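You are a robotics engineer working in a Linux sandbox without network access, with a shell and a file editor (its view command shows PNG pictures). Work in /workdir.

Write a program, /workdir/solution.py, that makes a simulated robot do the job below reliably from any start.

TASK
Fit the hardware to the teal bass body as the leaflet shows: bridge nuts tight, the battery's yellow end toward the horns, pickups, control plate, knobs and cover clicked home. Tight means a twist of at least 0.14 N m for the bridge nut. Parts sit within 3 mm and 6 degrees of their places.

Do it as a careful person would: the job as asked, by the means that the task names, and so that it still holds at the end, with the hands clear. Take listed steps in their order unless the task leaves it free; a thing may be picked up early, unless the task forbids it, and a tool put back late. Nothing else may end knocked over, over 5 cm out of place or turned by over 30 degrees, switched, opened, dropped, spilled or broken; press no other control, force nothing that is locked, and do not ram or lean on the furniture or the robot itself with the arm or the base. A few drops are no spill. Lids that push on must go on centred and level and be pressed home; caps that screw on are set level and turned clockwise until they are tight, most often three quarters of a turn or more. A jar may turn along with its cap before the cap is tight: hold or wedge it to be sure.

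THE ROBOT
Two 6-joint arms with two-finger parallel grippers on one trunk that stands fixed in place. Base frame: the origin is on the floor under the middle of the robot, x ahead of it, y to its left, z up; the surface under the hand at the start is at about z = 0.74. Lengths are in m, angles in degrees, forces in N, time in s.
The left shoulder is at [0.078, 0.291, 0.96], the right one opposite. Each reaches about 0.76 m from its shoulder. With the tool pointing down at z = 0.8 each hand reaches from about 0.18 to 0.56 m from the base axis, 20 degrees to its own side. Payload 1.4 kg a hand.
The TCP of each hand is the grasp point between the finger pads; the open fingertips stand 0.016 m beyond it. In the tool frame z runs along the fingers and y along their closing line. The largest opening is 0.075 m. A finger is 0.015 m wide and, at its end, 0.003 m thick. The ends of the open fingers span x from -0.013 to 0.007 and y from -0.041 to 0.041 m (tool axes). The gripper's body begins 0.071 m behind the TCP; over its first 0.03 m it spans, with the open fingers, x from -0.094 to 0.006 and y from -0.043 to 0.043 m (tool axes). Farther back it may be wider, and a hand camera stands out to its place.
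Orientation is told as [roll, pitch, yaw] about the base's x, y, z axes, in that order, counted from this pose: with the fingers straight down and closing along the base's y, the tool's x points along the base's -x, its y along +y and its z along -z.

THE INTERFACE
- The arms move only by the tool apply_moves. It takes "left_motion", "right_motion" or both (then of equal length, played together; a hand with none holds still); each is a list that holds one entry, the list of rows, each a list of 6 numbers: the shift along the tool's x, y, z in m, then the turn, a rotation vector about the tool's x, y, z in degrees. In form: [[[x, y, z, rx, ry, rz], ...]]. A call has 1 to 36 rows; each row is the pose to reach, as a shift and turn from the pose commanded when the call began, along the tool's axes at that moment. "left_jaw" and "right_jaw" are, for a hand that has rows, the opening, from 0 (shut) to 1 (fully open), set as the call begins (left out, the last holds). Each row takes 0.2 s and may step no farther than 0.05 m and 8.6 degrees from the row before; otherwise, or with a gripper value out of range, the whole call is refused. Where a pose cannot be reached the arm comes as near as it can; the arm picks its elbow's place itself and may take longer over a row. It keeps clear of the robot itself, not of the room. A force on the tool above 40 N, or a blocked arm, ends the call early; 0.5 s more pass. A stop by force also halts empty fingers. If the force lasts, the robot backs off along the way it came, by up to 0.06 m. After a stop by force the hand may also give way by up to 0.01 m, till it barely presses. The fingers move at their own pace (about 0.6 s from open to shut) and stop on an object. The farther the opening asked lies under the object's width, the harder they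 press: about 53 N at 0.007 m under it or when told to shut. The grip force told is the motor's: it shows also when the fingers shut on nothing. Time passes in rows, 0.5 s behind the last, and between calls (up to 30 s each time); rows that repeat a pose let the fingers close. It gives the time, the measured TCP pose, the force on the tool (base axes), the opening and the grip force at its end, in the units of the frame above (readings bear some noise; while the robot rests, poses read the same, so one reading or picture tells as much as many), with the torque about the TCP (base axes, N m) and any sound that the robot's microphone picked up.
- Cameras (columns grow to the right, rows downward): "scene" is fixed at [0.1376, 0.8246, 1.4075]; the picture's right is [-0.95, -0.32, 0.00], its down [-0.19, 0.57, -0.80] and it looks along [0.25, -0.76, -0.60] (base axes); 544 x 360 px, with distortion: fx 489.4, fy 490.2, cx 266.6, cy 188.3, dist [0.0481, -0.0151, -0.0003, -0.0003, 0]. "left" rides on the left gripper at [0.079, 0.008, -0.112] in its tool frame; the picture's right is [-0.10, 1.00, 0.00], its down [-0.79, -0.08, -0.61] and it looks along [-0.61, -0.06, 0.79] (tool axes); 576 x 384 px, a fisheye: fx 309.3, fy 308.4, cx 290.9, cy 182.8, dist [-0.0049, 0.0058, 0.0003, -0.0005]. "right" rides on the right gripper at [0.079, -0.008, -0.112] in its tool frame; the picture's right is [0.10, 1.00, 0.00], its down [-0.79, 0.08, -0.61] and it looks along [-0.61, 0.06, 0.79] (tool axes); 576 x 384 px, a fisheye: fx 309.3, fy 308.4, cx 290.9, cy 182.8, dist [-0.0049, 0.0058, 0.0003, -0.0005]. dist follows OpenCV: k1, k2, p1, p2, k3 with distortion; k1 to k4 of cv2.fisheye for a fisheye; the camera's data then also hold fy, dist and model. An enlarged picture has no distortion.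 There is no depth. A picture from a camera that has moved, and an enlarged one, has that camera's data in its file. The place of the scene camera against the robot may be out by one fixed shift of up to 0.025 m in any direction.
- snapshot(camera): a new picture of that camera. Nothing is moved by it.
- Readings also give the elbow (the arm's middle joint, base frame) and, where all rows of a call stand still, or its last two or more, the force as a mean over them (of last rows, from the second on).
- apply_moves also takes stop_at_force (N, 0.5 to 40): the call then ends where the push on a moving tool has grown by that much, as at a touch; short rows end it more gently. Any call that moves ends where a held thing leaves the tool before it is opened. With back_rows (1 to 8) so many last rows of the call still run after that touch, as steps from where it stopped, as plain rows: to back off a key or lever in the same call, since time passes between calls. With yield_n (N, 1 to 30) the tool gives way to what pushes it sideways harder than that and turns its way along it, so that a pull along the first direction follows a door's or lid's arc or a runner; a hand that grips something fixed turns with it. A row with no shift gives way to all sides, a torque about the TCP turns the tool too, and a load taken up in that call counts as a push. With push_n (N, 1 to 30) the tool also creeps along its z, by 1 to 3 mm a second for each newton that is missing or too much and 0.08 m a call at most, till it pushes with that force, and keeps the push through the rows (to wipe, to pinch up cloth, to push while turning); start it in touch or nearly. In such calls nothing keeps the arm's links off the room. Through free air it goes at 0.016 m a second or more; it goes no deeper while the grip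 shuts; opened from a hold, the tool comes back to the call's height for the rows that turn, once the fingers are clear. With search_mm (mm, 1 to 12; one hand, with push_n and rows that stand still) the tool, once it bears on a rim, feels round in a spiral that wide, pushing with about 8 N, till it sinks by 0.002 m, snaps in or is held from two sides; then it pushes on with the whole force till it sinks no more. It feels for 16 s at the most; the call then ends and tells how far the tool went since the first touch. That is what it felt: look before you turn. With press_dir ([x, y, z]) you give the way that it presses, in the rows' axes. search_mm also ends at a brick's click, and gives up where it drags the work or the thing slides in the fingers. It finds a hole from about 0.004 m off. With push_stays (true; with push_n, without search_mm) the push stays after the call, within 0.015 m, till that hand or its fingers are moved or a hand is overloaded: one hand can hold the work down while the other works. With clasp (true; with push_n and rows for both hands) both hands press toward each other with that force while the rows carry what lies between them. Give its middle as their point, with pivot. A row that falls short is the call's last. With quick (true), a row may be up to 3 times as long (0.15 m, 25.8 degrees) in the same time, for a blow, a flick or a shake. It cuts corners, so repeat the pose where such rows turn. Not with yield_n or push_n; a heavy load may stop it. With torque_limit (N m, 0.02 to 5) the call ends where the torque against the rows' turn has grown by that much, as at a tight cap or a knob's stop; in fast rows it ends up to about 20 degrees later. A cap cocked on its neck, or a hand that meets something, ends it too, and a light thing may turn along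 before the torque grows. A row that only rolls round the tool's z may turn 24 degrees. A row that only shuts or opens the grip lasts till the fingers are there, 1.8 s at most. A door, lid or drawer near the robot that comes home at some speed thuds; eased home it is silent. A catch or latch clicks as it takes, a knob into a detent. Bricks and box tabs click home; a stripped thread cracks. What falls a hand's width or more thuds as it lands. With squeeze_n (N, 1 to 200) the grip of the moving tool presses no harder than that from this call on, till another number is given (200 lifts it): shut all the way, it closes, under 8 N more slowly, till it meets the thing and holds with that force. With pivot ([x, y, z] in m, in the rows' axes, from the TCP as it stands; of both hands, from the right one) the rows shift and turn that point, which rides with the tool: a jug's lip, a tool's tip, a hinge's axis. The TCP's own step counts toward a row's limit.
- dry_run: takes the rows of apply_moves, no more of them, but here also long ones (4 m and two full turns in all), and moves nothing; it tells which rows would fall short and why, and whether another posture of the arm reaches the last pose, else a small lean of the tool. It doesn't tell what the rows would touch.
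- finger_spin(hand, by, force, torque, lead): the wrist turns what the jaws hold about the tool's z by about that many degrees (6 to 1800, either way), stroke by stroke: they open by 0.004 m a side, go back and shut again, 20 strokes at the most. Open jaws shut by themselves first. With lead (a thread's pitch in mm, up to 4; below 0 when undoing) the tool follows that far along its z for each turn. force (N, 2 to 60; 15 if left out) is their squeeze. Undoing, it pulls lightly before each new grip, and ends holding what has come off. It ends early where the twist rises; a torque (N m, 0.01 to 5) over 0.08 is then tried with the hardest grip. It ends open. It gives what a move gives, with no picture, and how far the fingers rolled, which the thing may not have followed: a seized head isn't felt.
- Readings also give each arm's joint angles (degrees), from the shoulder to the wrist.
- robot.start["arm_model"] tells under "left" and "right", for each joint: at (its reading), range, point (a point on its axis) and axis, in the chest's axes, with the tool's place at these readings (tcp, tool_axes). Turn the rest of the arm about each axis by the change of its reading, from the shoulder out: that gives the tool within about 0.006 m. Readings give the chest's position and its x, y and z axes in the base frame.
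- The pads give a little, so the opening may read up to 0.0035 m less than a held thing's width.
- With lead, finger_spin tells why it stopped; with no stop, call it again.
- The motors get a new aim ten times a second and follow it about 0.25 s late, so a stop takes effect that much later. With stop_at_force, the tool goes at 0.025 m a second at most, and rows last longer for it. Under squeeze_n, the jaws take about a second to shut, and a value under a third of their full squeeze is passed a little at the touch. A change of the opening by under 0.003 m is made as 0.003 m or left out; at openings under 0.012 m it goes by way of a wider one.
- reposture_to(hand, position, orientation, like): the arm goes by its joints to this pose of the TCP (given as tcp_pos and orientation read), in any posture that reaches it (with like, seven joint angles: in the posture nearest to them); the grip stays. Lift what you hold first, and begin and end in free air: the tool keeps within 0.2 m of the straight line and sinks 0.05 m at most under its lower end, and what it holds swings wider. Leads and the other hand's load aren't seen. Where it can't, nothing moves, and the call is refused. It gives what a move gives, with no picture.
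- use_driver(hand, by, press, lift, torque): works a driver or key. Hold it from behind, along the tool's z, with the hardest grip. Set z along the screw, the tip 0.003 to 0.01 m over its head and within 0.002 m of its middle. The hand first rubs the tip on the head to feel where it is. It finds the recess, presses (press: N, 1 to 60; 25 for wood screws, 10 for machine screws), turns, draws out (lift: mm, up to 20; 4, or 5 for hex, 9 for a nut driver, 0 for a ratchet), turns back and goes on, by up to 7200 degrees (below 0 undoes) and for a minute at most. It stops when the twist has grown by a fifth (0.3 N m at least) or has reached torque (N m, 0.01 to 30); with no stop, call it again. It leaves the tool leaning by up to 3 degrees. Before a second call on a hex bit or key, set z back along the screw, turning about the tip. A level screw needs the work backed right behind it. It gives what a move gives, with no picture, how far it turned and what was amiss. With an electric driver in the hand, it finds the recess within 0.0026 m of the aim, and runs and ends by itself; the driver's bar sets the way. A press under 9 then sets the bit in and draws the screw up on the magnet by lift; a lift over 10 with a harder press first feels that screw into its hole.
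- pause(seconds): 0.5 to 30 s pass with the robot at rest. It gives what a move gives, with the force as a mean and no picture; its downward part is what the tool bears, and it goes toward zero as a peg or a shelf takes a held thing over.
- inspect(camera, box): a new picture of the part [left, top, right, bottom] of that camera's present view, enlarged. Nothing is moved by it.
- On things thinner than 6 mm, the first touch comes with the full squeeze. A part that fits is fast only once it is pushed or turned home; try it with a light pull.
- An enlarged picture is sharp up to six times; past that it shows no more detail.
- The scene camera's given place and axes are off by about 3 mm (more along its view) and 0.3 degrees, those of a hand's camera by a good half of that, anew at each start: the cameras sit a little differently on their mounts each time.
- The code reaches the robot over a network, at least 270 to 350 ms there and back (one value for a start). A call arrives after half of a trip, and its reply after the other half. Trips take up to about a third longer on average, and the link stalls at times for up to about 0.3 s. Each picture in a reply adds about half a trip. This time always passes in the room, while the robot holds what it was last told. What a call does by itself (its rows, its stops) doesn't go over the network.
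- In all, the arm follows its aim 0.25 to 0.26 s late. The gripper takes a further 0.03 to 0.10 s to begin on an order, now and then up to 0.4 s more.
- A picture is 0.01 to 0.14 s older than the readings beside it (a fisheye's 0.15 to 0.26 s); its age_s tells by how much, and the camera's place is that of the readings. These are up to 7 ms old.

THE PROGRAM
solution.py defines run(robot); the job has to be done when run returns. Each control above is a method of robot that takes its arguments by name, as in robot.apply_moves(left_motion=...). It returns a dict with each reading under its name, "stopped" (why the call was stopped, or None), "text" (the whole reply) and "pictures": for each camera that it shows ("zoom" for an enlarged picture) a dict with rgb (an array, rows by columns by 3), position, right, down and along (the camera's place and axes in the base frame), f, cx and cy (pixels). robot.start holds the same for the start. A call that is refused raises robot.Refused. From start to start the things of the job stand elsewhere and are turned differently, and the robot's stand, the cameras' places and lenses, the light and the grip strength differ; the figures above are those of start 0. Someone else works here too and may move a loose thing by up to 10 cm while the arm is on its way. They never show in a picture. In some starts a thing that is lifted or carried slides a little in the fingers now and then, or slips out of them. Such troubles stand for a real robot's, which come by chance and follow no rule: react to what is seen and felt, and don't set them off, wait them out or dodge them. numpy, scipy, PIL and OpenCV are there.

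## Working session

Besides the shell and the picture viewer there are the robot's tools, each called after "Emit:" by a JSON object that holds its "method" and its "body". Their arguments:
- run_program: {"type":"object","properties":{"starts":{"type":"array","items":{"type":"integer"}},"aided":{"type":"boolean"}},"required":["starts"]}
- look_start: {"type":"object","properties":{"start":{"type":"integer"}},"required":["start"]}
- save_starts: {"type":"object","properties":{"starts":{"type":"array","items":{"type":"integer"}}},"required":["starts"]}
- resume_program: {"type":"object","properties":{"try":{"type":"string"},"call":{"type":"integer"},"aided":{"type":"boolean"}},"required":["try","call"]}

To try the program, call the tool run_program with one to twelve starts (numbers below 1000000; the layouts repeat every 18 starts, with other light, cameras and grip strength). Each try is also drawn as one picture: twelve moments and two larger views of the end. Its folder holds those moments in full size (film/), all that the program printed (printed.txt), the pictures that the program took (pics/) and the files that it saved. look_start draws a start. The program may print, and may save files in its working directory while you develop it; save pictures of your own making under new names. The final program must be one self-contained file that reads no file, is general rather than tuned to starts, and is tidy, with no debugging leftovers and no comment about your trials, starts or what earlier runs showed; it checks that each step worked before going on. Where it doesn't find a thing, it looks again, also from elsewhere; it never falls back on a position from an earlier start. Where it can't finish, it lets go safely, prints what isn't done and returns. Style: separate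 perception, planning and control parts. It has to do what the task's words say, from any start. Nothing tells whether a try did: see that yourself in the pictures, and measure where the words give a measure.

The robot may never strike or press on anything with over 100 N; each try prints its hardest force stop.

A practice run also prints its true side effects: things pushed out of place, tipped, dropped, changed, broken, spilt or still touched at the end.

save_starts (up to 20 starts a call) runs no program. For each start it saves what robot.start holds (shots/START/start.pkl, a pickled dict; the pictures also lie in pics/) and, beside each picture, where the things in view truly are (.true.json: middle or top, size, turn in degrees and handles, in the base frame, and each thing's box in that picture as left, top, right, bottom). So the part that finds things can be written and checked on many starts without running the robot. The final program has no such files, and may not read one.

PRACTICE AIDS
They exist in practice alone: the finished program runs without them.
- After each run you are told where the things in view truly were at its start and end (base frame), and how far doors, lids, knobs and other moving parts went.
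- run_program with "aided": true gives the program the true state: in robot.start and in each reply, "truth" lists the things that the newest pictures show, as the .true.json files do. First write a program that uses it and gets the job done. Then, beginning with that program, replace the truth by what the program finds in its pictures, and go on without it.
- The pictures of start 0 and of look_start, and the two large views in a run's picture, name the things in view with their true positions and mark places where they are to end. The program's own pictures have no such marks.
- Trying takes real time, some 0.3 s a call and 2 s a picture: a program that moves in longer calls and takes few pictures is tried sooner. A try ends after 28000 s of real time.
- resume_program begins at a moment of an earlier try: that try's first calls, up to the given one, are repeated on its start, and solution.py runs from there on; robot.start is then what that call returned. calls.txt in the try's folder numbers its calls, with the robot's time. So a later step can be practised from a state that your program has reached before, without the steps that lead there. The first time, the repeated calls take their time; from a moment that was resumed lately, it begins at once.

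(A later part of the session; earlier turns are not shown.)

```bash
cd /workdir; cat src/80_handling.py
```

```text
# ======================================================================================
# Control: taking parts, setting them down and putting them in
# ======================================================================================

STROKE_STEP, HOP, CLICK_FORCES = 5, 0.005, (10, 18, 26, 33)


def nearest_twin(kind, seat, pose):
    """The seat, turned as the part may be so that it is nearest to this pose."""
    if kind.round:
        return shift(seat[:3, 3]) @ swing(pose[:3, 2], seat[:3, 2]) @ spin(pose)
    return min(seat @ kind.twins, key=lambda twin: gap(twin, pose)[1])


class Hold:
    """A part between an arm's fingers; the grip is its pose in the tool's frame."""

    def __init__(self, arm, part, grip, carry):
        self.arm, self.part, self.kind, self.rough = arm, part, part.kind, carry.rough
        self.width = arm.opening if carry.rough else carry.width
        self.way_back = replace(carry, place=arm.tool, grasp=inverse(grip), rest=part.pose)
        self.set_grip(grip)

    def set_grip(self, grip):
        shape = self.kind.shape
        self.grip, self.arm.load = grip, apply(grip, np.vstack([shape.hull, shape.skin[::4]]))

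    @property
    def pose(self):
        return self.arm.tool @ self.grip

    @property
    def firm(self):
        least = max(0.005, self.width / 3) if self.rough else self.width - 0.0045
        return least < self.arm.opening < self.width + 0.003

    def tool_for(self, pose):
        return pose @ inverse(self.grip)

    def check(self):
        if not self.firm:
            raise Trouble(f"the {self.kind.name} is not in the fingers as it should be")

    def refit(self, view, play, blockers=()):
        """See how the part sits, known to so many mm; it may have slid down or swung."""
        self.check()
        tool, pose = self.arm.tool, self.pose
        down = np.r_[upward(tool), 0, 0, 0] * 2.5 * MM
        prior = np.linalg.inv(np.linalg.inv(doubt((play, 0.4, play), (0.5, 3, 0.5), tool))
                              + np.outer(down, down))
        pivot = apply(tool, 0.008 * Z)
        fit = fit_shape(self.kind.shape, pose, [view], prior, (2, 1.5, 1, 0.7, 0.5), pivot, blockers)
        for slid, swung in product((0, 0.005, 0.01), (0, -12, 12)):
            if fit.support < 0.5:
                guess = (shift(pivot - slid * upward(tool)) @ turn(tool[:3, 1], swung)
                         @ shift(-pivot) @ pose)
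                other = fit_shape(self.kind.shape, guess, [view], prior / 3,
                                  (4, 3, 2, 1.5, 1, 0.7, 0.5), pivot, blockers)
                fit = other if other.support > fit.support + 0.08 else fit
        if fit.support < 0.25:
            raise Trouble(f"the {self.kind.name} does not show in the fingers")
        self.set_grip(inverse(tool) @ fit.pose)
        return fit

    def look(self, play):
        """Make sure of the part in the fingers; how a pinched one sits is left open."""
        self.check()
        if not self.rough:
            self.refit(self.arm.enlarge(apply(self.pose, self.kind.shape.hull), 0.012), play)

    def lower(self, pose, beyond):
        """Go down gently to this pose of the part, and so much farther as far as it can."""
        self.arm.glide(self.tool_for(shift(0, 0, -beyond) @ pose), stride=0.003, bearing=True)
        self.check()

    def release(self, spare, carried=True):
        """Stop pressing and open the fingers by that much."""
        self.arm.load = None
        self.arm.relax()
        self.arm.set_jaw(self.width + spare, 3)
        if carried:
            self.part.pose = self.pose


class Fitter:
    """Brings one part after another to its seat."""

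    def __init__(self, bench):
        self.bench, self.hold, self.stance = bench, None, None

    def plan(self, part, seat):
        """The next carry; the clutter counts for less if there is no safe way otherwise."""
        bench, best, least = self.bench, None, np.inf
        arms = {hand: arm.kinematics for hand, arm in bench.arms.items()}
        for doubted, risk in ((0, 0), (0.005, 1), (0.015, 4), (1, 6)):
            terrain = bench.room_for(part, doubted)
            for rough in (False, True):
                if least > 5 + risk:
                    carry = (plan_pinch(terrain, arms, part, bench.rng) if rough
                             else plan_carry(terrain, arms, part, seat))
                    if carry and carry.risk + risk + 2 * rough < least:
                        best, least = carry, carry.risk + risk + 2 * rough
        drag = plan_drag(bench.room_for(part, 0.005), arms, part) if least > 7 else None
        return drag if drag and drag.risk < least else best

    def sight(self, arm, part):
        """The pose of a loose part as the hand over it sees it."""
        kind, view = part.kind, arm.enlarge(part.hull, 0.014)
        flat = gap(flattened(kind, part.pose), np.eye(4))[1] < 3
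        prior = doubt((4, 4, 1.2), (0.7, 0.7, 5) if flat else (3, 3, 5))
        blockers = [(self.bench.terrain([part], 1), np.eye(4), 0.0)]
        fit = max((fit_shape(kind.shape, part.pose, [view], prior, spans + (2, 1.5, 1, 0.7),
                             part.centre, blockers) for spans in ((3,), (7, 5, 3))),
                  key=lambda fit: fit.support)
        if fit.support < 0.4:
            part.studied = False
            raise Trouble(f"the {kind.name} does not lie as it did")
        return fit.pose

    def come_over(self, part, move):
        """Bring the hand close over a part; returns its arm and the move's pick as now seen."""
        bench, self.stance = self.bench, move.pick
        arm, terrain = bench.use(move.hand), bench.terrain(doubted=0.015)
        over = approach(terrain, arm.kinematics, move.pick, move.opening)
        top = layers(part.hull[:, :2], part.hull[:, 2].max())
        aside = vantage(terrain, arm.kinematics, arm.lens, over, top, bench.rng)
        arm.go(terrain, *((over, move.opening) if aside is None else (aside, OPEN)), 0.008)
        seen = self.sight(arm, part)
        if part.kind.round:
            seen = nearest_twin(part.kind, seen, part.pose)
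        tool, part.pose = seen @ inverse(part.pose) @ move.pick, seen
        if aside is not None:
            arm.go(terrain, approach(terrain, arm.kinematics, tool, move.opening), move.opening,
                   0.008)
        tips = finger_points(tool[None], FINGER_END, move.opening)[0, :, 2].min()
        above = hovering(tool, max(part.hull[:, 2].max() - tips + 0.005, 0.022))
        arm.glide(above)
        arm.settle_at(above, 0.0012, 2)
        return arm, tool

    def drag(self, part, drag):
        """Slide a part along under the tips of the closed fingers."""
        arm, tool = self.come_over(part, drag)
        arm.set_jaw(0)
        arm.glide(hovering(tool, -0.003), stride=0.004, bearing=True)
        start, part.studied = arm.tool, False
        moves = shift(np.outer(np.linspace(0, 1, 12), drag.move))
        points = apply(moves, apply(tool @ inverse(drag.pick), drag.point)[None])[:, 0]
        arm.bear_down(start, points[0], 3)
        arm.follow(arm.kinematics.pressing(moves @ start, points, 3), 0.004, bearing=True)
        arm.relax()
        part.pose = shift((arm.tool - start)[:3, 3] * [1, 1, 0]) @ part.pose
        arm.rise(HOVER)

    def take(self, part, carry):
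        """Close the fingers on a part, lift it and see how it sits in them."""
        arm, tool = self.come_over(part, carry)
        arm.descend(tool)
        grip = inverse(arm.tool) @ tool @ inverse(carry.grasp)
        arm.set_jaw(0, 3, 200 * part.kind.size + 4 if carry.rough else 200)
        grip = shift(0, -apply(grip, carry.grasp[:3, 3])[1], 0) @ grip
        self.hold, part.studied = Hold(arm, part, grip, carry), False
        self.hold.check()
        self.bench.loose.remove(part)
        arm.rise(HOVER + 0.005)
        self.hold.look(1.2)

    def let_go(self, spare, parts):
        hold, self.hold = self.hold, None
        hold.release(spare)
        parts.append(hold.part)
        hold.arm.rise(HOVER)

    def set_down(self, carry):
        """Put the held part where the carry ends, so that it comes to lie as planned."""
        bench, hold, arm, self.stance = self.bench, self.hold, self.hold.arm, carry.place
        pose = carry.place @ inverse(carry.grasp)
        tool = hold.tool_for(nearest_twin(hold.kind, pose, carry.place @ hold.grip))
        arm.go(bench.terrain(doubted=0.015), arm.kinematics.solve(hovering(tool)), None, 0.008)
        with suppress(Trouble):
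            hold.look(0.4)
        hold.check()
        pose = nearest_twin(hold.kind, pose, hold.pose)
        arm.settle_at(hold.tool_for(shift(0, 0, 0.008) @ pose), 0.002, 2)
        for beyond in (0.005, 0.009):
            hold.lower(pose, beyond)
            if (pose - hold.pose)[2, 3] < beyond - 0.003:
                break
        self.let_go(WIDE, bench.loose)
        part, ground = hold.part, apply(carry.rest, hold.kind.shape.hull)[:, 2].min()
        part.pose = lay_down(part.kind, flattened(part.kind, part.pose) @ spin(part.pose),
                             np.r_[part.centre[:2], ground])
        part.studied = not carry.rough

    def see_seat(self, view, kind, number, hidden):
        """Where a seat truly is, by the body and by the part on which it lies."""
        bench = self.bench
        blockers = [(part.kind.shape, part.pose, MM) for part in bench.fitted] + hidden
        pivot = (bench.body @ kind.seat(number))[:3, 3]
        fit = fit_shape(BODY, bench.body, [view], doubt(1.5, 0.3), (4, 3, 2, 1.5, 1, 0.7, 0.5),
                        pivot, blockers)
        body = fit.pose
        if kind.host:
            blockers = [entry for entry in blockers if entry[0] is not kind.host.shape]
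            fit = fit_shape(kind.host.shape, body @ kind.host.seat(0), [view],
                            doubt((0.8, 0.8, 0.4), (0.2, 0.2, 0.7)), (2.5, 2, 1.5, 1, 0.7, 0.5),
                            pivot, blockers + [(BODY_BLOCK, body, -0.5 * MM)])
        if fit.support < 0.3:
            raise Trouble(f"the seat of the {kind.name} does not show")
        if gap(level(body, BODY_TOP), bench.body)[0] > 0.002:
            bench.settle(body, bench.mat)
        return (fit.pose @ inverse(kind.host.seat(0)) if kind.host else body) @ kind.seat(number)

    def aim(self, number):
        """The seat, as one picture shows it together with the held part."""
        hold, kind = self.hold, self.hold.kind
        seat = self.bench.body @ kind.seat(number)
        view = hold.arm.enlarge(np.vstack([apply(pose, kind.shape.hull)
                                           for pose in (seat, hold.pose)]), 0.028)
        hold.refit(view, 0.3, [(BODY_BLOCK, self.bench.body, 0.0)]
                   + [(part.kind.shape, part.pose, 0.5 * MM) for part in self.bench.fitted])
        seat = self.see_seat(view, kind, number, [(kind.shape, hold.pose, MM)])
        return nearest_twin(kind, seat, hold.pose), view

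    def enter(self, carry, number):
        """Hop the held part onto its seat until it sinks in; returns the seat as last seen."""
        bench, hold, arm, kind = self.bench, self.hold, self.hold.arm, self.hold.kind
        entry, caught = kind.entry * MM, (2 if kind is NUT else 3.5) * MM
        seat = nearest_twin(kind, bench.body @ kind.seat(number), carry.place @ hold.grip)
        arm.go(bench.terrain(doubted=0.015),
               arm.kinematics.solve(hold.tool_for(shift(0, 0, entry + 0.012) @ seat)), None, 0.006)
        seat, _ = self.aim(number)
        arm.settle_at(hold.tool_for(shift(0, 0, entry + HOP + MM) @ seat), 0.0004, 3)
        seat, _ = self.aim(number)
        drift = np.zeros(3)
        for attempt in range(20):
            aside = 0.5 * MM * np.sqrt(max(attempt - 2, 0)) * turn(Z, 137 * attempt)[:3, 0]
            if kind is NUT and attempt % 6 == 1:
                aside = 0.0055 * arm.tool[:3, 1]  # on the stud's tip, to tell its height
            arm.settle_at(hold.tool_for(shift(aside + (entry + HOP) * Z) @ seat), 0.0004, 3)
            hold.lower(shift(aside - drift + entry * Z) @ seat, 0.003)
            arm.bear_down(arm.tool, apply(hold.pose, kind.middle), 4.5)
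            landed = (hold.pose - seat)[:3, 3] - aside
            seat, view = self.aim(number)
            sunk = entry - (hold.pose - seat)[2, 3]
            if sunk > caught:
                return seat
            drift += 0.4 * landed * [1, 1, 0]
            ray = unit(view.eye - hold.pose[:3, 3])
            hold.set_grip(inverse(arm.tool) @ shift(ray * np.clip(sunk / ray[2], -0.003, 0.003))
                          @ hold.pose)
            arm.rise(HOP + MM)
        raise Trouble(f"the {kind.name} does not enter its seat")

    def press(self, arm, tool, point, forces):
        """Press with growing force until a click is heard; tells whether it was."""
        link, snaps = self.bench.link, self.bench.link.snaps
        with suppress(Trouble):
            for force in forces:
                if arm.bear_down(tool, point, force)["stopped"] or link.snaps > snaps:
                    break
        arm.relax()
        return link.snaps > snaps

    def insert(self, carry, number):
        """Put the held part into its seat, as deep as the fingers can take it, and let go."""
        bench, hold, arm, kind = self.bench, self.hold, self.hold.arm, self.hold.kind
        snaps, self.stance = bench.link.snaps, carry.place
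        seat = self.enter(carry, number)
        pose = shift(0, 0, (seat - hold.pose)[2, 3] + 0.006 * (kind is NUT)) @ hold.pose
        tool, point = hold.tool_for(pose), apply(pose, kind.middle)
        if kind is NUT or hand_fits(bench.room_for(hold.part, 1), tool[None],
                                    hold.width + RELEASE)[0]:
            hold.lower(pose, 0.004)
            self.press(arm, tool, point, CLICK_FORCES if kind.clicks else (4,))
        else:
            hold.lower(shift(0, 0, kind.let_go * MM) @ pose, 0.0)
        self.let_go(RELEASE + MM, bench.fitted)
        hold.part.pose, hold.part.number = bench.body @ kind.seat(number), number
        hold.part.fast = kind is not NUT and (bench.link.snaps > snaps or not kind.clicks)

    def measure(self, arm, part, number):
        """How far above its seat a fitted part stands."""
        kind, bench = part.kind, self.bench
        arm.back_off(bench.terrain(doubted=1), 0.003)
        arm.set_jaw(OPEN)
        view = arm.enlarge(part.hull, 0.028)
        seat = self.see_seat(view, kind, number, [])
        body = seat @ inverse(kind.seat(number))
        blockers = [(BODY_BLOCK, body, 0.0)] + [
            (other.kind.shape, body @ inverse(bench.body) @ other.pose, 0.0)
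            for other in bench.fitted if other is not part]
        fit = max((fit_shape(kind.shape, shift(0, 0, height) @ seat, [view],
                             doubt((0.4, 0.4, 3), (1.5, 1.5, 0.7)), (2.5, 2, 1.5, 1, 0.7, 0.5),
                             blockers=blockers)
                   for height in np.arange(0, kind.entry, 3.5) * MM), key=lambda fit: fit.support)
        if fit.support < 0.35:
            bench.loosen(part)
            raise Trouble(f"the {kind.name} is not in its seat")
        return (fit.pose - seat)[2, 3]

    def push_home(self, part):
        """Press on a part that lies in its seat with the tips of the closed fingers."""
        bench, kind = self.bench, part.kind
        terrain = bench.terrain(doubted=1)
        points = apply(part.pose, [(x, 0, 0) for x in ((-0.02, 0.02) if kind is PLATE else (0,))])
        points[:, 2] = terrain.height(points)
        (tools, points), costs = fingertips_at(points), {}
        for hand, arm in bench.arms.items():
            costs[hand] = stance_costs(terrain, arm.kinematics, shift(0, 0, 0.004) @ tools, 0.0)
            fits = np.isfinite(costs[hand])
            costs[hand][fits] += 5 * ~can_press(arm.kinematics, tools[fits], points[fits])
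        hand = min(HANDS, key=lambda hand: costs[hand].min())
        best = costs[hand].argmin()
        if not np.isfinite(costs[hand][best]):
            raise Trouble(f"no way to press the {kind.name}")
        arm, tool, point = bench.use(hand), tools[best], points[best]
        bench.shunned.append(tool)
        arm.go(terrain, arm.kinematics.solve(hovering(tool, 0.025)), 0.0, 0.006)
        arm.settle_at(hovering(tool, 0.008), 0.001, 3)
        arm.glide(hovering(tool, -0.003), stride=0.003, bearing=True)
        part.fast |= self.press(arm, tool, point, CLICK_FORCES if kind.clicks else (8,))
        arm.rise(HOVER)
        return arm

    def turning_ways(self, part, arm, terrain):
        """The tool's poses along the best clockwise stroke on a nut, and how far it turns."""
        best, step = (0, None), STROKE_STEP
        for tilt in np.arange(-30, 46, 7.5):
            tools = (shift(part.pose[:3, 3] + 0.011 * Z) @ turn(Z, -np.arange(0, 720, step))
                     @ turn(Y, tilt) @ DOWN @ shift(0, 0, 0.003 - TIP))
            q = arm.kinematics.solve(tools)
            fits = np.isfinite(stance_costs(terrain, arm.kinematics, tools, 0.0237 + 0.008))
            fits[1:] &= np.abs(np.diff(q, axis=0)).max(1) < 3 * step
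            for first in np.flatnonzero(fits[:len(fits) // 2]):
                count = np.cumprod(fits[first:first + 44]).sum()
                if step * (count - 1) - abs(tilt) > best[0]:
                    best = (step * (count - 1) - abs(tilt), tools[first:first + count])
        return best

    def tighten(self, part, number, height, torque=0.3):
        """Screw a nut down its stud, stroke by stroke, until it takes that twist."""
        bench, width = self.bench, 0.0237
        terrain = bench.terrain([part], 1)
        ways = {hand: self.turning_ways(part, arm, terrain) for hand, arm in bench.arms.items()}
        hand = max(HANDS, key=lambda hand: ways[hand][0])
        if ways[hand][0] < 15:
            raise Trouble("no room to turn the bridge nut")
        arm, way = bench.use(hand), ways[hand][1]
        arm.go(bench.terrain(doubted=1), arm.kinematics.solve(hovering(way[len(way) // 2])), OPEN,
               0.006)
        view = arm.enlarge(part.hull, 0.028)
        way = shift((self.see_seat(view, NUT, number, []) - part.pose)[:3, 3]) @ way
        arm.set_jaw(width + 0.008)
        arm.settle_at(shift(0, 0, height + 0.018) @ way[len(way) // 2], 0.001, 2)
        back = way[len(way) // 2::-1]
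        turned = 0.0
        while turned < 10 * 360:
            lift = shift(0, 0, max(height - turned / 360 * MM, 0))
            arm.follow(arm.kinematics.solve(lift @ back), sweep=8)
            arm.settle_at(lift @ way[0], 0.001, 2)
            arm.set_jaw(0, 3)
            if not 0.019 < arm.opening < 0.026:
                raise Trouble("the bridge nut is not between the fingers")
            before = arm.reading("ft_torque")[2]
            reply = arm.follow(arm.kinematics.solve(lift @ way), sweep=6, bearing=True,
                               torque_limit=torque)
            tight = reply["stopped"] and self.wring(arm, part, before, torque) > 0.7 * torque
            reached = np.argmin([gap(arm.tool, tool)[1] for tool in way])
            arm.relax()
            arm.set_jaw(width + 0.008)
            if tight:
                part.fast = True
                arm.rise(HOVER)
                return arm
            turned, back = turned + max(reached * STROKE_STEP, 30), way[reached::-1]
        raise Trouble("the bridge nut does not get tight")

    def wring(self, arm, part, before, torque):
        """Turn a gripped nut on by a few degrees, up to that twist; returns the twist felt."""
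        start, felt = arm.tool, []
        for degrees in np.arange(2, 15, 1.5):
            tool = shift(part.centre) @ turn(Z, -degrees) @ shift(-part.centre) @ start
            arm.glide(tool, bearing=True, settle=3)
            felt.append(arm.reading("ft_torque")[2] - before)
            if min(felt[-2:]) > torque:
                break
        return np.sort(felt)[-2:].mean()

    def bring(self, kind, number):
        """Put a loose part into that seat, by as many carries as it takes; returns the last arm."""
        bench = self.bench
        part = bench.seek(kind)
        for _ in range(6):
            if not part.studied:
                bench.study(part)
            carry = self.plan(part, bench.body @ kind.seat(number))
            if not carry:
                raise Trouble(f"no way to take the {kind.name} to its seat")
            if isinstance(carry, Drag):
                self.drag(part, carry)
                continue
            self.take(part, carry)
            if carry.rest is None:
                self.insert(carry, number)
                return bench.arms[carry.hand]
            self.set_down(carry)
        raise Trouble(f"the {kind.name} does not come to lie as it is needed")

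    def fit(self, kind, number):
        """Fill a seat, or go on with the part that is in it, and see that the part is home."""
        bench = self.bench
        arm = (bench.look_at((bench.body @ kind.seat(number, 0.02))[:3, 3], kind.size)
               if bench.seated(kind, number) else self.bring(kind, number))
        part = bench.seated(kind, number)
        for _ in range(3):
            height = self.measure(arm, part, number)
            if height < 0.0018 and part.fast:
                return
            arm = self.tighten(part, number, height) if kind is NUT else self.push_home(part)
        if self.measure(arm, part, number) > 0.0018 or not part.fast:
            raise Trouble(f"the {kind.name} does not go home")

    def recover(self):
        """After a mishap: put back what is still held, and get both hands open and clear."""
        bench, hold = self.bench, self.hold
        if self.stance is not None:
            bench.shunned.append(self.stance)
        if hold and hold.firm:
            if hold.part in bench.loose:
                bench.loose.remove(hold.part)
            with suppress(Trouble):
                hold.arm.relax()
                hold.arm.back_off(bench.terrain(doubted=1))
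                self.set_down(hold.way_back)
                hold.part.studied = False
        if self.hold:
            self.give_up()
        for arm in bench.arms.values():
            with suppress(Trouble):
                arm.relax()
                arm.back_off(bench.terrain(doubted=0.015))
        self.stance = None

    def give_up(self):
        """Open the fingers where they are, after lowering what they may still hold."""
        bench, hold, arm = self.bench, self.hold, self.hold.arm
        self.hold, taken, held = None, hold.part not in bench.loose, arm.opening > 0.004
        if taken and held:
            hull = apply(hold.pose, hold.kind.shape.hull)
            drop = (hull[:, 2] - bench.terrain(doubted=1).height(hull).clip(TABLE_TOP)).min()
            with suppress(Trouble):
                arm.glide(shift(0, 0, -max(drop, 0)) @ arm.tool, stride=0.006, bearing=True)
        hold.release(max(arm.opening - hold.width, 0) + WIDE, taken)
        if taken:
            (bench.loosen if held else bench.lose)(hold.part)
```

```bash
cd /workdir; cat src/60_terrain.py
```

```text
# ======================================================================================
# Planning: room for the arm
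# ======================================================================================

class Terrain:
    """The height of what stands in each cell of the workplace, and tool poses that fared ill."""

    GRID = Grid(0.002)

    def __init__(self, heights, shunned=()):
        self.heights, self.shunned, self.cache = heights, shunned, {}

    @classmethod
    def flat(cls, height):
        return cls(np.full(cls.GRID.shape, height, np.float32))

    @classmethod
    def around(cls, mat, body, brink):
        """The table, the mat, the leaflet, the robot's platform and the bare body."""
        ground = cls.flat(TABLE_TOP).plus([(MAT, mat), (LEAFLET, mat), (SURROUNDINGS, mat),
                                           (PLATFORM, np.eye(4))])
        off_table = cls.GRID.points(0)[..., 0] < brink - 0.004
        ground.heights[off_table & (ground.heights < MAT_TOP)] = 0.6
        along = unit(np.gradient(BODY_OUTLINE, axis=0))
        outline = BODY_OUTLINE + BODY_FILLET * along[:, ::-1] * [1, -1]
        for points, depth in [(outline, 0)] + [(c, 0.01) for c in CAVITIES + [NECK_POCKET]]:
            cls.GRID.fill(ground.heights, apply(body, layers(points, 0) * MM), body[2, 3] - depth)
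        return ground.plus([(BODY, body)])

    def plus(self, placed):
        """This terrain with some shapes standing in it."""
        heights, grid = self.heights.copy(), self.GRID
        for shape, pose in placed:
            for solid in shape.solids:
                corners, pad = apply(pose, solid.corners), solid.radius + grid.cell
                (x0, y0), (x1, y1) = (grid.index(p) for p in (corners.min(0) - pad,
                                                              corners.max(0) + pad))
                places = grid.place(np.stack(np.mgrid[x0:x1 + 1, y0:y1 + 1], -1))
                planes = solid.planes @ inverse(pose)
                rise = np.where(np.abs(planes[:, 2]) < 1e-6, 1e-6, planes[:, 2])
                spare = 0.4 * grid.cell * np.linalg.norm(planes[:, :2], axis=1)
                levels = (spare - planes[:, 3] - places @ planes[:, :2].T) / rise
                top = np.where(rise > 0, levels, np.inf).min(-1)
                inside = top >= np.where(rise < 0, levels, -np.inf).max(-1)
                patch = heights[x0:x1 + 1, y0:y1 + 1]
                patch[inside] = np.maximum(patch, top)[inside]
        return Terrain(heights, self.shunned)

    def height(self, points, radius=0.0):
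        """The greatest height within that radius of each point."""
        cells = round(radius / self.GRID.cell)
        if cells not in self.cache:
            pool = 1 if cells < 5 else 2 if cells < 12 else 4
            heights = cv2.dilate(self.heights, np.ones((pool, pool), np.uint8), anchor=(0, 0))
            disc = cv2.getStructuringElement(cv2.MORPH_ELLIPSE, (2 * (cells // pool) + 1,) * 2)
            self.cache[cells] = Grid(pool * self.GRID.cell), cv2.dilate(heights[::pool, ::pool], disc)
        grid, heights = self.cache[cells]
        return heights[grid.index(points)]

    def clears(self, points, radius, rise=None):
        """Whether all points of each set keep that far from the terrain, sideways and upward."""
        return (points[..., 2] - self.height(points, radius)
                > (radius if rise is None else rise)).all(-1)

    def hides(self, eyes, points, margin=0.0):
        """Whether the terrain stands in the way from an eye to a point; tall things count wider."""
        share = np.linspace(0.17, 0.95, 26)[:, None] ** 2
        way = points[..., None, :] + (eyes - points)[..., None, :] * share
        wide = self.height(way, 0.006)
        heights = np.where(wide > BODY_TOP + 0.05, wide, self.height(way))
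        return (way[..., 2] < heights + margin - 0.002).any(-1)

    def level_room(self, height):
        """For each cell, how far the ground around it stays level at that height."""
        even = (np.abs(self.heights - height) < 0.001).astype(np.uint8)
        return cv2.distanceTransform(even, cv2.DIST_L2, 5) * self.GRID.cell


def dotted(corners, spacing):
    """Points along a line through these corners (mm)."""
    return MM * np.vstack([np.linspace(a, b, 2 + int(np.linalg.norm(np.subtract(b, a)) / spacing))
                           for a, b in zip(corners, corners[1:])])


FINGER_END = np.vstack([dotted([(7, top, -10), (7, tip, 16), (-7, tip, 16), (-25, top, -10)], 4)
                        for tip, top in ((0, 0), (2.4, 6.8))]
                       + [dotted([(0, 3, 12), (-9, 6.8, -10)], 5)])
FINGER_ROOT = np.vstack([dotted([(7, y2, -60), (7, y1, -27), (7, y0, -12), (-27, y0, -12),
                                 (-41, y1, -27), (-70, y2, -41), (-95, y2, -44)], 9)
                         for y0, y1, y2 in ((0, 1, 3), (7, 13.5, 24))])
HAND_BLOCK = np.vstack([dotted([(7, 45, z), (7, -45, z), (-95, -45, z), (-95, 45, z), (7, 45, z)],
                               14) for z in (-60, -82)])
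CAMERA_STALK = dotted([(85, 0, -121), (0, 0, -125)], 20)
HAND_MOTOR = dotted([(-44, 0, -105), (-44, 0, -180)], 25)
FINGER_GUARD = dotted([(2, 2, -10), (3, 22, -49), (3, 22, -70), (-91, 22, -70), (-91, 22, -49),
                       (-22, 2, -10)], 12)


def finger_points(tools, points, opening):
    half = np.asarray(opening, float).reshape(-1, 1, 1) / 2 * tools[:, None, :3, 1]
    return np.concatenate([apply(tools, points) + half,
                           apply(tools, points * [1, -1, 1]) - half], 1)


def hand_fits(terrain, tools, opening, margin=0.0):
    """Whether the hand is clear at each of these poses; the fingertips may come very near."""
    opening = np.broadcast_to(opening, len(tools))
    fits = np.ones(len(tools), bool)
    for points, on_finger, radius, rise in (
            (CAMERA_STALK, False, 0.02, 0.02), (HAND_MOTOR, False, 0.038, 0.035),
            (FINGER_END, True, 0.002, 0.0012), (FINGER_ROOT, True, 0.006, 0.004),
            (HAND_BLOCK, False, 0.008, 0.006)):
        placed = (finger_points(tools[fits], points, opening[fits]) if on_finger
                  else apply(tools[fits], points))
        fits[fits] = terrain.clears(placed, radius + margin, rise + margin)
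    return fits


def allowed(arm, q, opening, margin=0.0):
    """Whether the robot, which goes by its readings, lets the hand so near to its own body."""
    def distance(points):
        box = PLATFORM.solids[0].corners
        to_box = np.linalg.norm(points - np.clip(points, box.min(0), box.max(0)), axis=2)
        aside, above = np.linalg.norm((points - arm.base)[..., :2], axis=2), points[..., 2] - 1.0
        return np.minimum(to_box, np.hypot((aside - 0.058).clip(0), above.clip(0))).min(1)

    tools = arm.ideal.forward(arm.reading(q))
    fingers = finger_points(tools, FINGER_GUARD, np.maximum(opening, 0.032))
    camera = apply(tools, np.array([(0.091, arm.side * 0.008, -0.121)]))
    return (distance(fingers) > 0.019 + margin) & (distance(camera) > 0.029 + margin)


def arm_fits(terrain, arm, q, opening, margin=0.0, load=None):
    """Whether the arm can stand at each of these true angles, clear of everything."""
    fits = arm.slack(q) > 2
    elbow, wrist, palm, tools = arm.links(q[fits])
    share = np.linspace(0, 1, 6)[:, None]
    fore = wrist[:, None, :3, 3] * (1 - share) + elbow[:, None, :3, 3] * share
    motor = apply(palm, np.array([(-0.065, 0, 0), (-0.03, 0, 0), (0, 0, -0.035)]))
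    free = terrain.clears(np.concatenate([fore, motor], 1), 0.038 + margin)
    upper = elbow[:, None, :3, 3] * share + arm.base * (1 - share)
    outliers = apply(tools, np.array([CAMERA_STALK[0], (0, 0, 0), (-0.09, 0, -0.06)]))
    free &= np.linalg.norm(upper[:, :, None] - outliers[:, None], axis=-1).min((1, 2)) > 0.08
    if load is not None:
        free &= terrain.clears(apply(tools, load), 0.004 + margin, margin)
    opening = np.broadcast_to(opening, len(q))
    free[free] = hand_fits(terrain, tools[free], opening[fits][free], margin)
    fits[fits] = free
    fits[fits] = allowed(arm, q[fits], opening[fits], min(margin / 3, 0.004))
    return fits


def can_press(arm, tools, points, force=27):
    """Whether the robot would let its arm aim far enough beyond each pose to press that hard."""
    q = arm.pressing(tools, points, force)
    return (arm.slack(q) > 2) & allowed(arm, q, 0.04, 0.002)


def between(first, last, step=2.0):
    return np.linspace(first, last, 2 + int(np.abs(last - first).max() / step))


def plan_route(terrain, arm, start, goal, opening, load=None, margin=0.012):
    """Angles by which the arm passes from start to goal; near either end it may come closer."""
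    ends = arm.forward(np.array([start, goal]))

    def free(first, last):
        q = between(first, last, 1.5)
        away = np.min([np.abs(q - end).max(1) for end in (start, goal)], 0)
        return (arm_fits(terrain, arm, q[away > 8], opening, margin, load).all()
                and arm_fits(terrain, arm, q[(away > 2) & (away <= 8)], opening, 0, load).all())

    if free(start, goal):
        return [start, goal]
    rng = np.random.default_rng(0)
    stops = []
    for end, q in zip(ends, (start, goal)):
        inward = unit((arm.base - end[:3, 3]) * [1, 1, 0])
        moves = np.array([up * Z + back * inward for up in (0.03, 0.06, 0.1, 0.15)
                          for back in (0, 0.05, -0.05)])
        moves = np.vstack([moves, -np.outer((0.04, 0.08), end[:3, 2])])
        raised = arm.solve(shift(moves) @ end)
        stops.append([q] + [r for r in raised[arm_fits(terrain, arm, raised, opening, margin, load)]
                            if free(q, r)])
    ways = [[start, a, b, goal] for a in stops[0] for b in stops[1]]
    for spread in (0, 15, 30):
        if spread:
            ways = [[start, a, (a + b) / 2 + rng.normal([0, -10, 0, 0, 0, 0], spread), b, goal]
                    for a, b in ([ends[rng.integers(len(ends))] for ends in stops]
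                                 for _ in range(120))]
        for way in sorted(ways, key=lambda way: np.linalg.norm(np.diff(way, axis=0), axis=1).sum()):
            if all(free(a, b) for a, b in zip(way[1:-2], way[2:-1])):
                return way
    return None


def travel(first, last):
    return np.abs((last - first) * [1, 1, 1, 0.7, 0.7, 0.4]).max(-1) / 100


def in_sight(terrain, arm, lens, q, targets):
    """Which targets the open hand's camera shows at each of these angles, and the rays to it.

    The lens is a view of that camera, placed in the tool's frame.
    """
    tools = arm.forward(q)
    pixels = lens.project(apply(inverse(tools), targets))
    shown = ((pixels > 12) & (pixels < lens.size - 12)).all(-1)
    column, row = np.clip(pixels, 0, lens.size - 1).astype(int).transpose(2, 0, 1)
    eyes = apply(tools, lens.eye[None])
    return shown & lens.clear()[row, column] & ~terrain.hides(eyes, targets[None]), eyes - targets


def sight_options(terrain, arm, lens, targets, distances, margin, rng, count=2500):
    """Random postures that aim the hand's camera at the targets, and what each shows of them."""
    aims = targets[rng.integers(len(targets), size=(3, count))].mean(0)
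    lean = turn(Z, rng.uniform(0, 360, count)) @ turn(X, 50 * np.sqrt(rng.random(count)))
    aside = turn(Y, rng.normal(0, 8, count)) @ turn(X, rng.uniform(-20, -6, count))
    cameras = (shift(aims) @ lean @ shift(0, 0, rng.uniform(*distances, count)) @ DOWN
               @ turn(Z, rng.uniform(0, 360, count)) @ aside)
    q = arm.solve(cameras @ inverse(lens.pose))
    q = q[(arm.slack(q) > 6) & arm_fits(terrain, arm, q, OPEN, margin)][:400]
    return q, *in_sight(terrain, arm, lens, q, targets)


def vantage(terrain, arm, lens, q, targets, rng):
    """If the targets are hidden at these angles, the nearest ones at which they show."""
    if terrain.hides(apply(arm.forward(q), lens.eye), targets).mean() < 0.2:
        return None
    tries = q + rng.normal(size=(8000, 6)) * rng.uniform(2, 20, (8000, 1))
    tries = tries[(arm.slack(tries) > 4) & arm_fits(terrain, arm, tries, OPEN, 0.012)]
    shown, rays = in_sight(terrain, arm, lens, tries, targets)
    costs = (np.linalg.norm(tries - q, axis=1) + 150 * (1 - shown.mean(1))
             + 200 * np.linalg.norm(rays[:, 0], axis=1))
    return tries[costs.argmin()] if len(tries) else None
```

```bash
cd /workdir; cat src/64_grasps.py
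```

```text
# ======================================================================================
# Planning: grasps, and the way of a part to its seat
# ======================================================================================

PAD = MM * np.array([(x, 0, z) for z in np.arange(14, -11, -1.3)
                     for x in np.arange(6.5, -6.9 - 0.715 * (15 - z), -1.3)])
HOVER, WIDE, NARROW, RELEASE = 0.035, 0.011, 0.006, 0.005
OUT_OF_BOUNDS = 20


@dataclass
class Grasps:
    """Poses of the tool in a part's frame, the widths that they hold and how poorly."""
    tool: np.ndarray
    width: np.ndarray
    cost: np.ndarray


@cache
def grasps_of(kind):
    rows = []
    for line, width, points in kind.grips:
        asides = (0, -4, 4) if kind.size < 0.04 else (0,)
        for side, point, bite, aside in product((1, -1), points, (0.5, 3.5, 7, 12), asides):
            start = np.roll(line, 1)
            tools = (frame(np.cross(side * line, start), side * line, start, np.array(point) * MM)
                     @ turn(Y, np.arange(0, 360, 7.5)) @ shift(aside * MM, 0, bite * MM - TIP))
            touch = kind.shape.depth(finger_points(tools, PAD, (width - 1.4) * MM)) > 0
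            touch = touch.reshape(len(tools), 2, -1)
            count = touch.sum(2)
            middle = touch @ PAD / np.maximum(count, 1)[..., None]
            spread = np.sqrt((touch * ((PAD - middle[:, :, None]) ** 2).sum(-1)).sum(2)
                             / np.maximum(count, 1)).min(1)
            weight = apply(inverse(tools), kind.middle[None])[:, 0]
            lever = np.linalg.norm((weight - middle.mean(1))[:, ::2], axis=1)
            hand = np.concatenate([apply(tools, HAND_BLOCK)] + [
                finger_points(tools, np.vstack([FINGER_END, FINGER_ROOT]), (width + more) * MM)
                for more in (1, 9)], 1)
            clear = kind.shape.depth(hand).max(1) < -0.3 * MM
            depth = TIP - np.where(touch, PAD[:, 2], TIP).min(2).max(1)
            cost = ((2.5 * MM + 0.08 * lever) / np.maximum(spread, 1e-5)
                    + 4 * MM / np.maximum(depth, 1e-5))
            for k in np.flatnonzero(clear & (count.min(1) >= 8) & (cost < 3.5)):
                rows.append((tools[k], width * MM, cost[k]))
    return Grasps(*(np.array(column) for column in zip(*rows)))


def upward(tools):
    """The steepest direction along which the fingers can come and go without sweeping sideways."""
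    line = tools[..., :3, 1]
    return unit(Z - line * line[..., 2:])


def hovering(tools, height=HOVER):
    return shift(upward(tools) * height) @ tools


def lean_costs(tools):
    lean = angle(tools[..., :3, 2], -Z)
    return (lean / 55) ** 2 + np.maximum(lean - 60, 0) / 8


def stance_costs(terrain, arm, tools, opening):
    """How awkward it is to come down to each pose; infinite if it can't be done.

    Without an arm, only the hand is judged.
    """
    shape, opening = tools.shape[:-2], np.broadcast_to(opening, tools.shape[:-2]).ravel()
    tools = tools.reshape(-1, 4, 4)
    costs = lean_costs(tools) + 3 * np.abs(tools[:, 2, 1])
    fits = (np.abs(tools[:, 2, 1]) < 0.55) & (tools[:, 2, 2] < 0.1)
    for height, margin in ((0, 0), (HOVER, 0.004)):
        poses, keep = hovering(tools[fits], height), np.flatnonzero(fits)
        if arm is None:
            fits[keep] = hand_fits(terrain, poses, opening[keep], margin)
        else:
            q = arm.solve(poses)
            costs[keep] += 2 / np.maximum(arm.slack(q), 1)
            fits[keep] = arm_fits(terrain, arm, q, opening[keep], margin) & (arm.slack(q) > 3)
    costs[fits] += 0.8 * ~hand_fits(terrain, tools[fits], opening[fits], 0.002)
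    for pose in terrain.shunned:
        near = np.linalg.norm((tools - pose)[:, :3, 3], axis=1) < 0.03
        costs += 3 * near * np.exp(-2 * ((tools - pose)[:, :3, :3] ** 2).sum((1, 2)))
    return np.where(fits, costs, np.inf).reshape(shape)


def approach(terrain, arm, tool, opening):
    """The angles at the lowest pose over this one from which the hand can safely come down."""
    q = arm.solve(np.array([hovering(tool, HOVER + more) for more in (0, 0.015, 0.03, 0.045)]))
    return q[np.argmax(arm_fits(terrain, arm, q, opening, 0.008))]


def cheapest(costs, tools):
    """The least cost along the first axis, and the tool's pose that goes with it."""
    best, index = costs.argmin(0), np.arange(costs.shape[1])
    return costs[best, index], tools[best, index]


def best_stances(terrain, arm, kind, pose, spare):
    """For each grasp of a part in this pose or a twin of it, the least cost and the tool's pose."""
    grasps = grasps_of(kind)
    tools = pose @ kind.twins[:, None] @ grasps.tool
    return cheapest(stance_costs(terrain, arm, tools, grasps.width + spare), tools)


class Rest:
    """A part lying on one of its faces on open ground at the origin, and each grasp's costs there.

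    It can be set down somewhat tipped about the closing line, as long as it falls onto that face.
    """

    def __init__(self, kind, up):
        grasps, hull = grasps_of(kind), kind.shape.hull - kind.middle
        self.pose = lay_down(kind, swing(up, Z), np.zeros(3))
        ground = Terrain.flat(0)
        self.take_cost, self.take = best_stances(ground, None, kind, self.pose, WIDE)

        def heights(attitudes):
            return -(attitudes[..., 2, :3] @ hull.T).min(-1)

        tips = np.arange(1, 46.0)
        rising = np.diff(heights(turn(np.array([X, -X, Y, -Y])[:, None], tips) @ self.pose)) > 0
        self.unsteadiness = 0.0 if kind.round else 12 / (1 + np.cumprod(rising, 1).sum(1).min())
        tools = self.pose @ kind.twins[:, None] @ grasps.tool
        poses = self.pose @ kind.twins[(10 * np.abs(tools[..., 2, 1]) + tools[..., 2, 2]).argmin(0)]
        lines, costs, tools = (poses @ grasps.tool)[:, :3, 1], [], []
        for tip in (0, -4, 4, -8, 8, -15, 15):
            far, farther = (heights(turn(lines, share * tip) @ poses) for share in (2, 2.2))
            tipped = spin(turn(lines, tip) @ poses)
            tools.append(shift(0, 0, heights(tipped)) @ tipped @ shift(-kind.middle) @ grasps.tool)
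            cost = stance_costs(ground, None, tools[-1], grasps.width + WIDE) + abs(tip) / 10
            costs.append(np.where(farther >= far, cost + self.unsteadiness, np.inf))
        self.put_cost, self.put = cheapest(np.array(costs), np.array(tools))


@cache
def rests_of(kind):
    return [Rest(kind, up) for up in kind.faces]


def resting_places(terrain, kind, pose, count=4):
    """Frames in which the part, posed so, lies well supported and clear of everything.

    For each heading there are some on either side of the mat and some on the body, spread out,
    with much room about them and in easy reach.
    """
    skin = apply(pose, np.vstack([kind.shape.hull, kind.shape.skin]))
    feet = skin[skin[:, 2] < 0.001] * 1.1 + 0.003 * unit(skin[skin[:, 2] < 0.001])
    places = []
    for height, sides in ((MAT_TOP, (1, -1)), (BODY_TOP, (0,))):
        room = terrain.level_room(height)[::6, ::6]
        spots, room = Terrain.GRID.points(height)[::6, ::6][room > 0.016], room[room > 0.016]
        worth = np.minimum(room, 0.06) - 0.15 * np.hypot(spots[:, 0] - 0.38, 0.4 * spots[:, 1])
        for tries in shift(spots) @ turns(24)[:, None]:
            fits = (terrain.height(apply(tries, skin[::3]), 0.01) < height + 0.001).all(1)
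            fits[fits] = (terrain.height(apply(tries[fits], feet)) > height - 0.001).all(1)
            for side in sides:
                left = fits & (side * spots[:, 1] >= 0)
                for _ in range(count):
                    if left.any():
                        best = np.flatnonzero(left)[worth[left].argmax()]
                        left &= np.linalg.norm(spots - spots[best], axis=1) > 0.06
                        places.append(tries[best])
    return np.array(places).reshape(-1, 4, 4)


@dataclass
class Carry:
    """Take a part with the tool at one pose and bring it to another, where it then lies so.

    The risk is that of the taking. A rough carry only pinches the part, whatever its faces.
    """
    cost: float
    risk: float
    hand: str
    grasp: np.ndarray
    width: float
    opening: float
    pick: np.ndarray
    place: np.ndarray
    rest: np.ndarray = None
    rough: bool = False


def flattened(kind, pose):
    """The rotation that would put a part onto the face that it is nearest to lying on."""
    ups = (pose @ kind.twins)[:, :3, :3] @ np.transpose(kind.faces)
    return swing(max(np.swapaxes(ups, 1, 2).reshape(-1, 3), key=lambda up: up[2]), Z)


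def pick_stances(terrain, arm, part):
    """For each grasp of a part as it lies: the least cost, the tool's pose and the opening."""
    grasps = grasps_of(part.kind)
    openings = np.minimum(grasps.width + [[WIDE], [NARROW]], OPEN)
    costs, tools = map(np.array, zip(*(
        best_stances(terrain, arm, part.kind, part.pose, opening - grasps.width)
        for opening in openings)))
    costs = costs + grasps.cost + [[0], [1]]
    return *cheapest(costs, tools), cheapest(costs, openings)[1]


def seat_stances(terrain, arm, kind, seat):
    """For each grasp, the cost of putting the part into its seat, and the tool's pose when home."""
    raised = shift(0, 0, kind.let_go * MM)
    costs, tools = best_stances(terrain, arm, kind, raised @ seat, RELEASE)
    tools, fits = inverse(raised) @ tools, np.isfinite(costs)
    costs[fits] += 0.4 * ~hand_fits(terrain, tools[fits], grasps_of(kind).width[fits] + RELEASE)
    if kind.clicks:
        points = np.tile(apply(seat, kind.middle), (fits.sum(), 1))
        costs[fits] += 0.4 * ~can_press(arm, tools[fits], points)
    slant = angle(apply(tools, CAMERA_STALK[:1])[:, 0] - seat[:3, 3], Z)
    costs += (np.maximum(slant - 42, 0) / 12) ** 2 + (grasps_of(kind).width > 0.055)
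    return 1.5 * costs, tools


def plan_carry(terrain, arms, part, seat, extra=3.0, choice=24):
    """The first carry on the part's best way to its seat; each further one costs so much extra.

    Where no grasp serves both ends, the part is set down in between, to be taken anew.
    """
    kind, grasps, hands = part.kind, grasps_of(part.kind), list(arms)
    seat_cost, seat_tool = map(np.array, zip(*(seat_stances(terrain, arms[hand], kind, seat)
                                               for hand in hands)))
    pick_cost, pick_tool, opening = map(np.array, zip(*(
        pick_stances(terrain, arms[hand], part) for hand in hands)))

    def carry(cost, h, g, place, rest=None):
        return Carry(cost, pick_cost[h, g], hands[h], grasps.tool[g], grasps.width[g],
                     opening[h, g], pick_tool[h, g], place, rest)

    def shortlist(costs):
        order = np.argsort(costs, axis=1)[:, :choice]
        return [(h, row[np.isfinite(costs[h, row])]) for h, row in enumerate(order)]

    if not np.isfinite(pick_cost.min() + seat_cost.min()):
        return None
    h, g = np.unravel_index((pick_cost + seat_cost).argmin(), pick_cost.shape)
    best = carry((pick_cost + seat_cost)[h, g], h, g, seat_tool[h, g])
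    if best.cost <= pick_cost.min() + seat_cost.min() + extra + 1:
        return best

    rests, onward = rests_of(kind), seat_cost
    for _ in range(3):
        for rest in rests:
            remaining = (rest.take_cost + grasps.cost + onward).min() + extra
            onward = np.minimum(onward, rest.put_cost + remaining + 2)
    for rest in rests:
        places = resting_places(terrain, kind, rest.pose)
        second = np.full(len(places), np.inf)
        for h, gs in shortlist(rest.take_cost + grasps.cost + onward):
            costs = stance_costs(terrain, arms[hands[h]], places[:, None] @ rest.take[gs],
                                 grasps.width[gs] + WIDE) + grasps.cost[gs] + onward[h, gs]
            second = np.minimum(second, costs.min(1, initial=np.inf) + extra)
        unmoved = (np.linalg.norm((places[:, :3, 3] - part.centre)[:, :2], axis=1) / 0.08
                   + kind.turn_between(places @ rest.pose, part.pose) / 60)
        second += 3 * np.exp(-unmoved ** 2)
        places, second = places[np.isfinite(second)], second[np.isfinite(second)]
        for h, gs in shortlist(pick_cost + rest.put_cost):
            tools = places[:, None] @ rest.put[gs]
            costs = (stance_costs(terrain, arms[hands[h]], tools, grasps.width[gs] + WIDE)
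                     + pick_cost[h, gs] + rest.put_cost[gs] - lean_costs(rest.put[gs])
                     + second[:, None])
            if costs.size and costs.min() < best.cost:
                n, k = np.unravel_index(costs.argmin(), costs.shape)
                best = carry(costs[n, k], h, gs[k], tools[n, k], places[n] @ rest.pose)
    return best if np.isfinite(best.cost) else None


def pinch_contacts(part, tools):
    """For pads that close on a part from each pose: the middle, the width and how poor the hold."""
    points = np.vstack([part.kind.shape.point, part.kind.shape.skin])
    local = (inverse(tools) @ part.pose).astype(np.float32)
    x, y, z = np.moveaxis(apply(local, points[::1 + len(points) // 500].astype(np.float32)), -1, 0)
    inside = np.minimum(np.minimum(0.015 - z, 0.007 - x), 0.81 * (x + 0.0176 - 0.715 * z))
    sides = [[np.where(inside > rim, side * y, -1).max(1) for side in (1, -1)]
             for rim in (0, -0.0025, 0.0025)]
    width, loose, tight = np.sum(sides, 1)
    touches = [(inside > 0) & (side * y > far[:, None] - 0.0012)
               for side, far in zip((1, -1), sides[0])]
    one, other = (np.stack([(touch * x).sum(1), (touch * z).sum(1)], -1)
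                  / np.maximum(touch.sum(1), 1)[:, None] for touch in touches)
    skew = np.linalg.norm(one - other, axis=1) / np.maximum(width, MM)
    weight = apply(local, part.kind.middle[None])[:, 0, ::2]
    cost = ((loose - tight) / 0.003 + (skew / 0.35) ** 2
            + np.linalg.norm((one + other) / 2 - weight, axis=1) / 0.008)
    return (sides[0][0] - sides[0][1]) / 2, width + MM, np.where(width > 0.008, cost, np.inf)


def lenient_costs(terrain, arm, tools, openings):
    """Stance costs that grow with how far a pose would have to go up and ahead to be feasible."""
    costs = np.full(len(tools), np.inf)
    for leeway in (0, 1.5, 3, 6, 12):
        left = np.isinf(costs)
        costs[left] = OUT_OF_BOUNDS * leeway + stance_costs(
            terrain, arm, shift(leeway * MM * (X + Z)) @ tools[left], openings[left])
    return costs


def pinches(terrain, hand, arm, part, rng):
    """Rough carries as far as the taking goes, found by trying at random; the best come first.

    A try is a yaw, roll and pitch, a shift aside and inward, and the room at each finger (mm).
    """
    low, high = np.array([(-999, -35, -60, -8, -8, 3, 3), (999, 35, 60, 14, 12, 10, 10)])
    tries = rng.uniform(low, high, (40000, 7))
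    tries[:, 1:3] *= rng.random((len(tries), 2)) ** 0.7
    around = terrain.plus([(part.kind.shape, part.pose)])
    for scatter in (1.0, 0.8, 0.6, 0.4, 0.0):
        yaw, roll, pitch, aside, bite = tries.T[:5]
        tools = (shift(part.centre) @ turn(Z, yaw) @ turn(X, roll) @ turn(Y, pitch) @ DOWN
                 @ shift(aside * MM, 0, bite * MM - TIP))
        keep = arm.slack(arm.solve(tools)) > 3
        tries, tools, room = tries[keep], tools[keep], tries[keep, 5:] * MM
        if not keep.any():
            return []
        middle, width, risks = map(np.concatenate, zip(*(
            pinch_contacts(part, batch) for batch in np.array_split(tools, 10))))
        tools, openings = tools @ shift(0, middle, 0), width + room.sum(1)
        picks = tools @ shift(0, (room[:, 0] - room[:, 1]) / 2, 0)
        risks = np.where((risks < 5) & (openings < OPEN), risks + 1 + 0.002 * (1 / room).sum(1),
                         np.inf)
        keep = np.isfinite(risks)
        risks[keep] += lenient_costs(around, arm, picks[keep], openings[keep])
        best = [k for k in np.argsort(risks)[:40] if np.isfinite(risks[k])]
        if not best:
            return []
        tries = np.repeat(tries[best], 4000 // len(best), 0)
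        tries = np.clip(tries + scatter * rng.normal(0, (8, 4, 5, 2, 1.5, 1.5, 1.5), tries.shape),
                        low, high)
    return [Carry(risks[k], risks[k], hand, inverse(part.pose) @ tools[k], width[k], openings[k],
                  picks[k], None, rough=True) for k in best[:10] if risks[k] < OUT_OF_BOUNDS]


def plan_pinch(terrain, arms, part, rng):
    """A rough carry that sets a part which lies awkwardly down in the open, as it lay."""
    kind = part.kind
    options = [carry for hand, arm in arms.items() for carry in pinches(terrain, hand, arm, part, rng)]
    lying = lay_down(kind, flattened(kind, part.pose) @ spin(part.pose), np.zeros(3))
    places = resting_places(terrain, kind, lying)
    foot = shift(*-part.centre[:2], -part.hull[:, 2].min()) @ part.pose
    for carry, drop in product(sorted(options, key=lambda carry: carry.risk), (0.001, 0.005, 0.01)):
        tools = places @ shift(0, 0, drop) @ foot @ carry.grasp
        costs = stance_costs(terrain, arms[carry.hand], tools, min(carry.width + WIDE, OPEN))
        if np.isfinite(costs).any():
            return replace(carry, place=tools[costs.argmin()], rest=places[costs.argmin()] @ lying)
    return None


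def fingertips_at(points):
    """Poses of the tool in which the closed fingers touch down on one of the points, and on which."""
    leans = (turns(24)[:, None] @ turn(Y, np.arange(-60, 46, 7.5)) @ DOWN).reshape(-1, 4, 4)
    tools = shift(points)[:, None] @ leans @ shift(0.007 * np.sign(leans[:, 2, 0].round(2)), 0, -TIP)
    return tools.reshape(-1, 4, 4), np.repeat(points, len(leans), 0)


@dataclass
class Drag:
    """Press on a point of a part with the tool at this pose, and slide both by the move."""
    risk: float
    hand: str
    pick: np.ndarray
    point: np.ndarray
    move: np.ndarray
    opening: float = 0.024


def plan_drag(terrain, arms, part):
    """The best drag of a part over even ground to where it can be taken."""
    kind, best = part.kind, None
    tops = part.centre + 0.004 * np.array([0 * X, X, -X, Y, -Y])
    tops[:, 2] = terrain.plus([(kind.shape, part.pose)]).height(tops)
    tools, tops = fingertips_at(tops)
    stances = {hand: stance_costs(terrain, arm, shift(0, 0, MM) @ tools, Drag.opening)
               + np.linalg.norm((tops - part.centre)[:, :2], axis=1) / 0.004
               for hand, arm in arms.items()}
    skin, floor = apply(part.pose, kind.shape.skin), part.hull[:, 2].min()
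    sunk = np.maximum(terrain.height(skin) - skin[:, 2], 0)
    for direction in turns(16)[:, :3, 0]:
        for length in np.arange(0.005, 0.121, 0.005):
            move = length * direction
            ring = part.centre + move + layers(circle(0.012, sides=8), 0)
            if ((terrain.height(skin + move) - skin[:, 2] > sunk.max() + 0.002).any()
                    or (terrain.height(ring) < floor - 0.003).any()):
                break
            if round(length / 0.005) not in (3, 6, 10, 16, 24):
                continue
            moved = Part(kind, lay_down(kind, flattened(kind, part.pose) @ spin(part.pose),
                                        np.r_[(part.centre + move)[:2], floor]))
            after = min(pick_stances(terrain, arm, moved)[0].min() for arm in arms.values())
            for hand, costs in stances.items():
                keep = np.flatnonzero(np.isfinite(costs) & np.isfinite(after))
                ways = shift(np.outer((0.33, 0.67, 1), move) + MM * Z)[:, None] @ tools[keep]
                risks = np.maximum(stance_costs(terrain, arms[hand], ways, 0.0).max(0), costs[keep])
                risks += after + 3 + length / 0.1
                if len(keep) and risks.min() < (best.risk if best else np.inf):
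                    k = keep[risks.argmin()]
                    best = Drag(risks.min(), hand, tools[k], tops[k], move)
    return best
```

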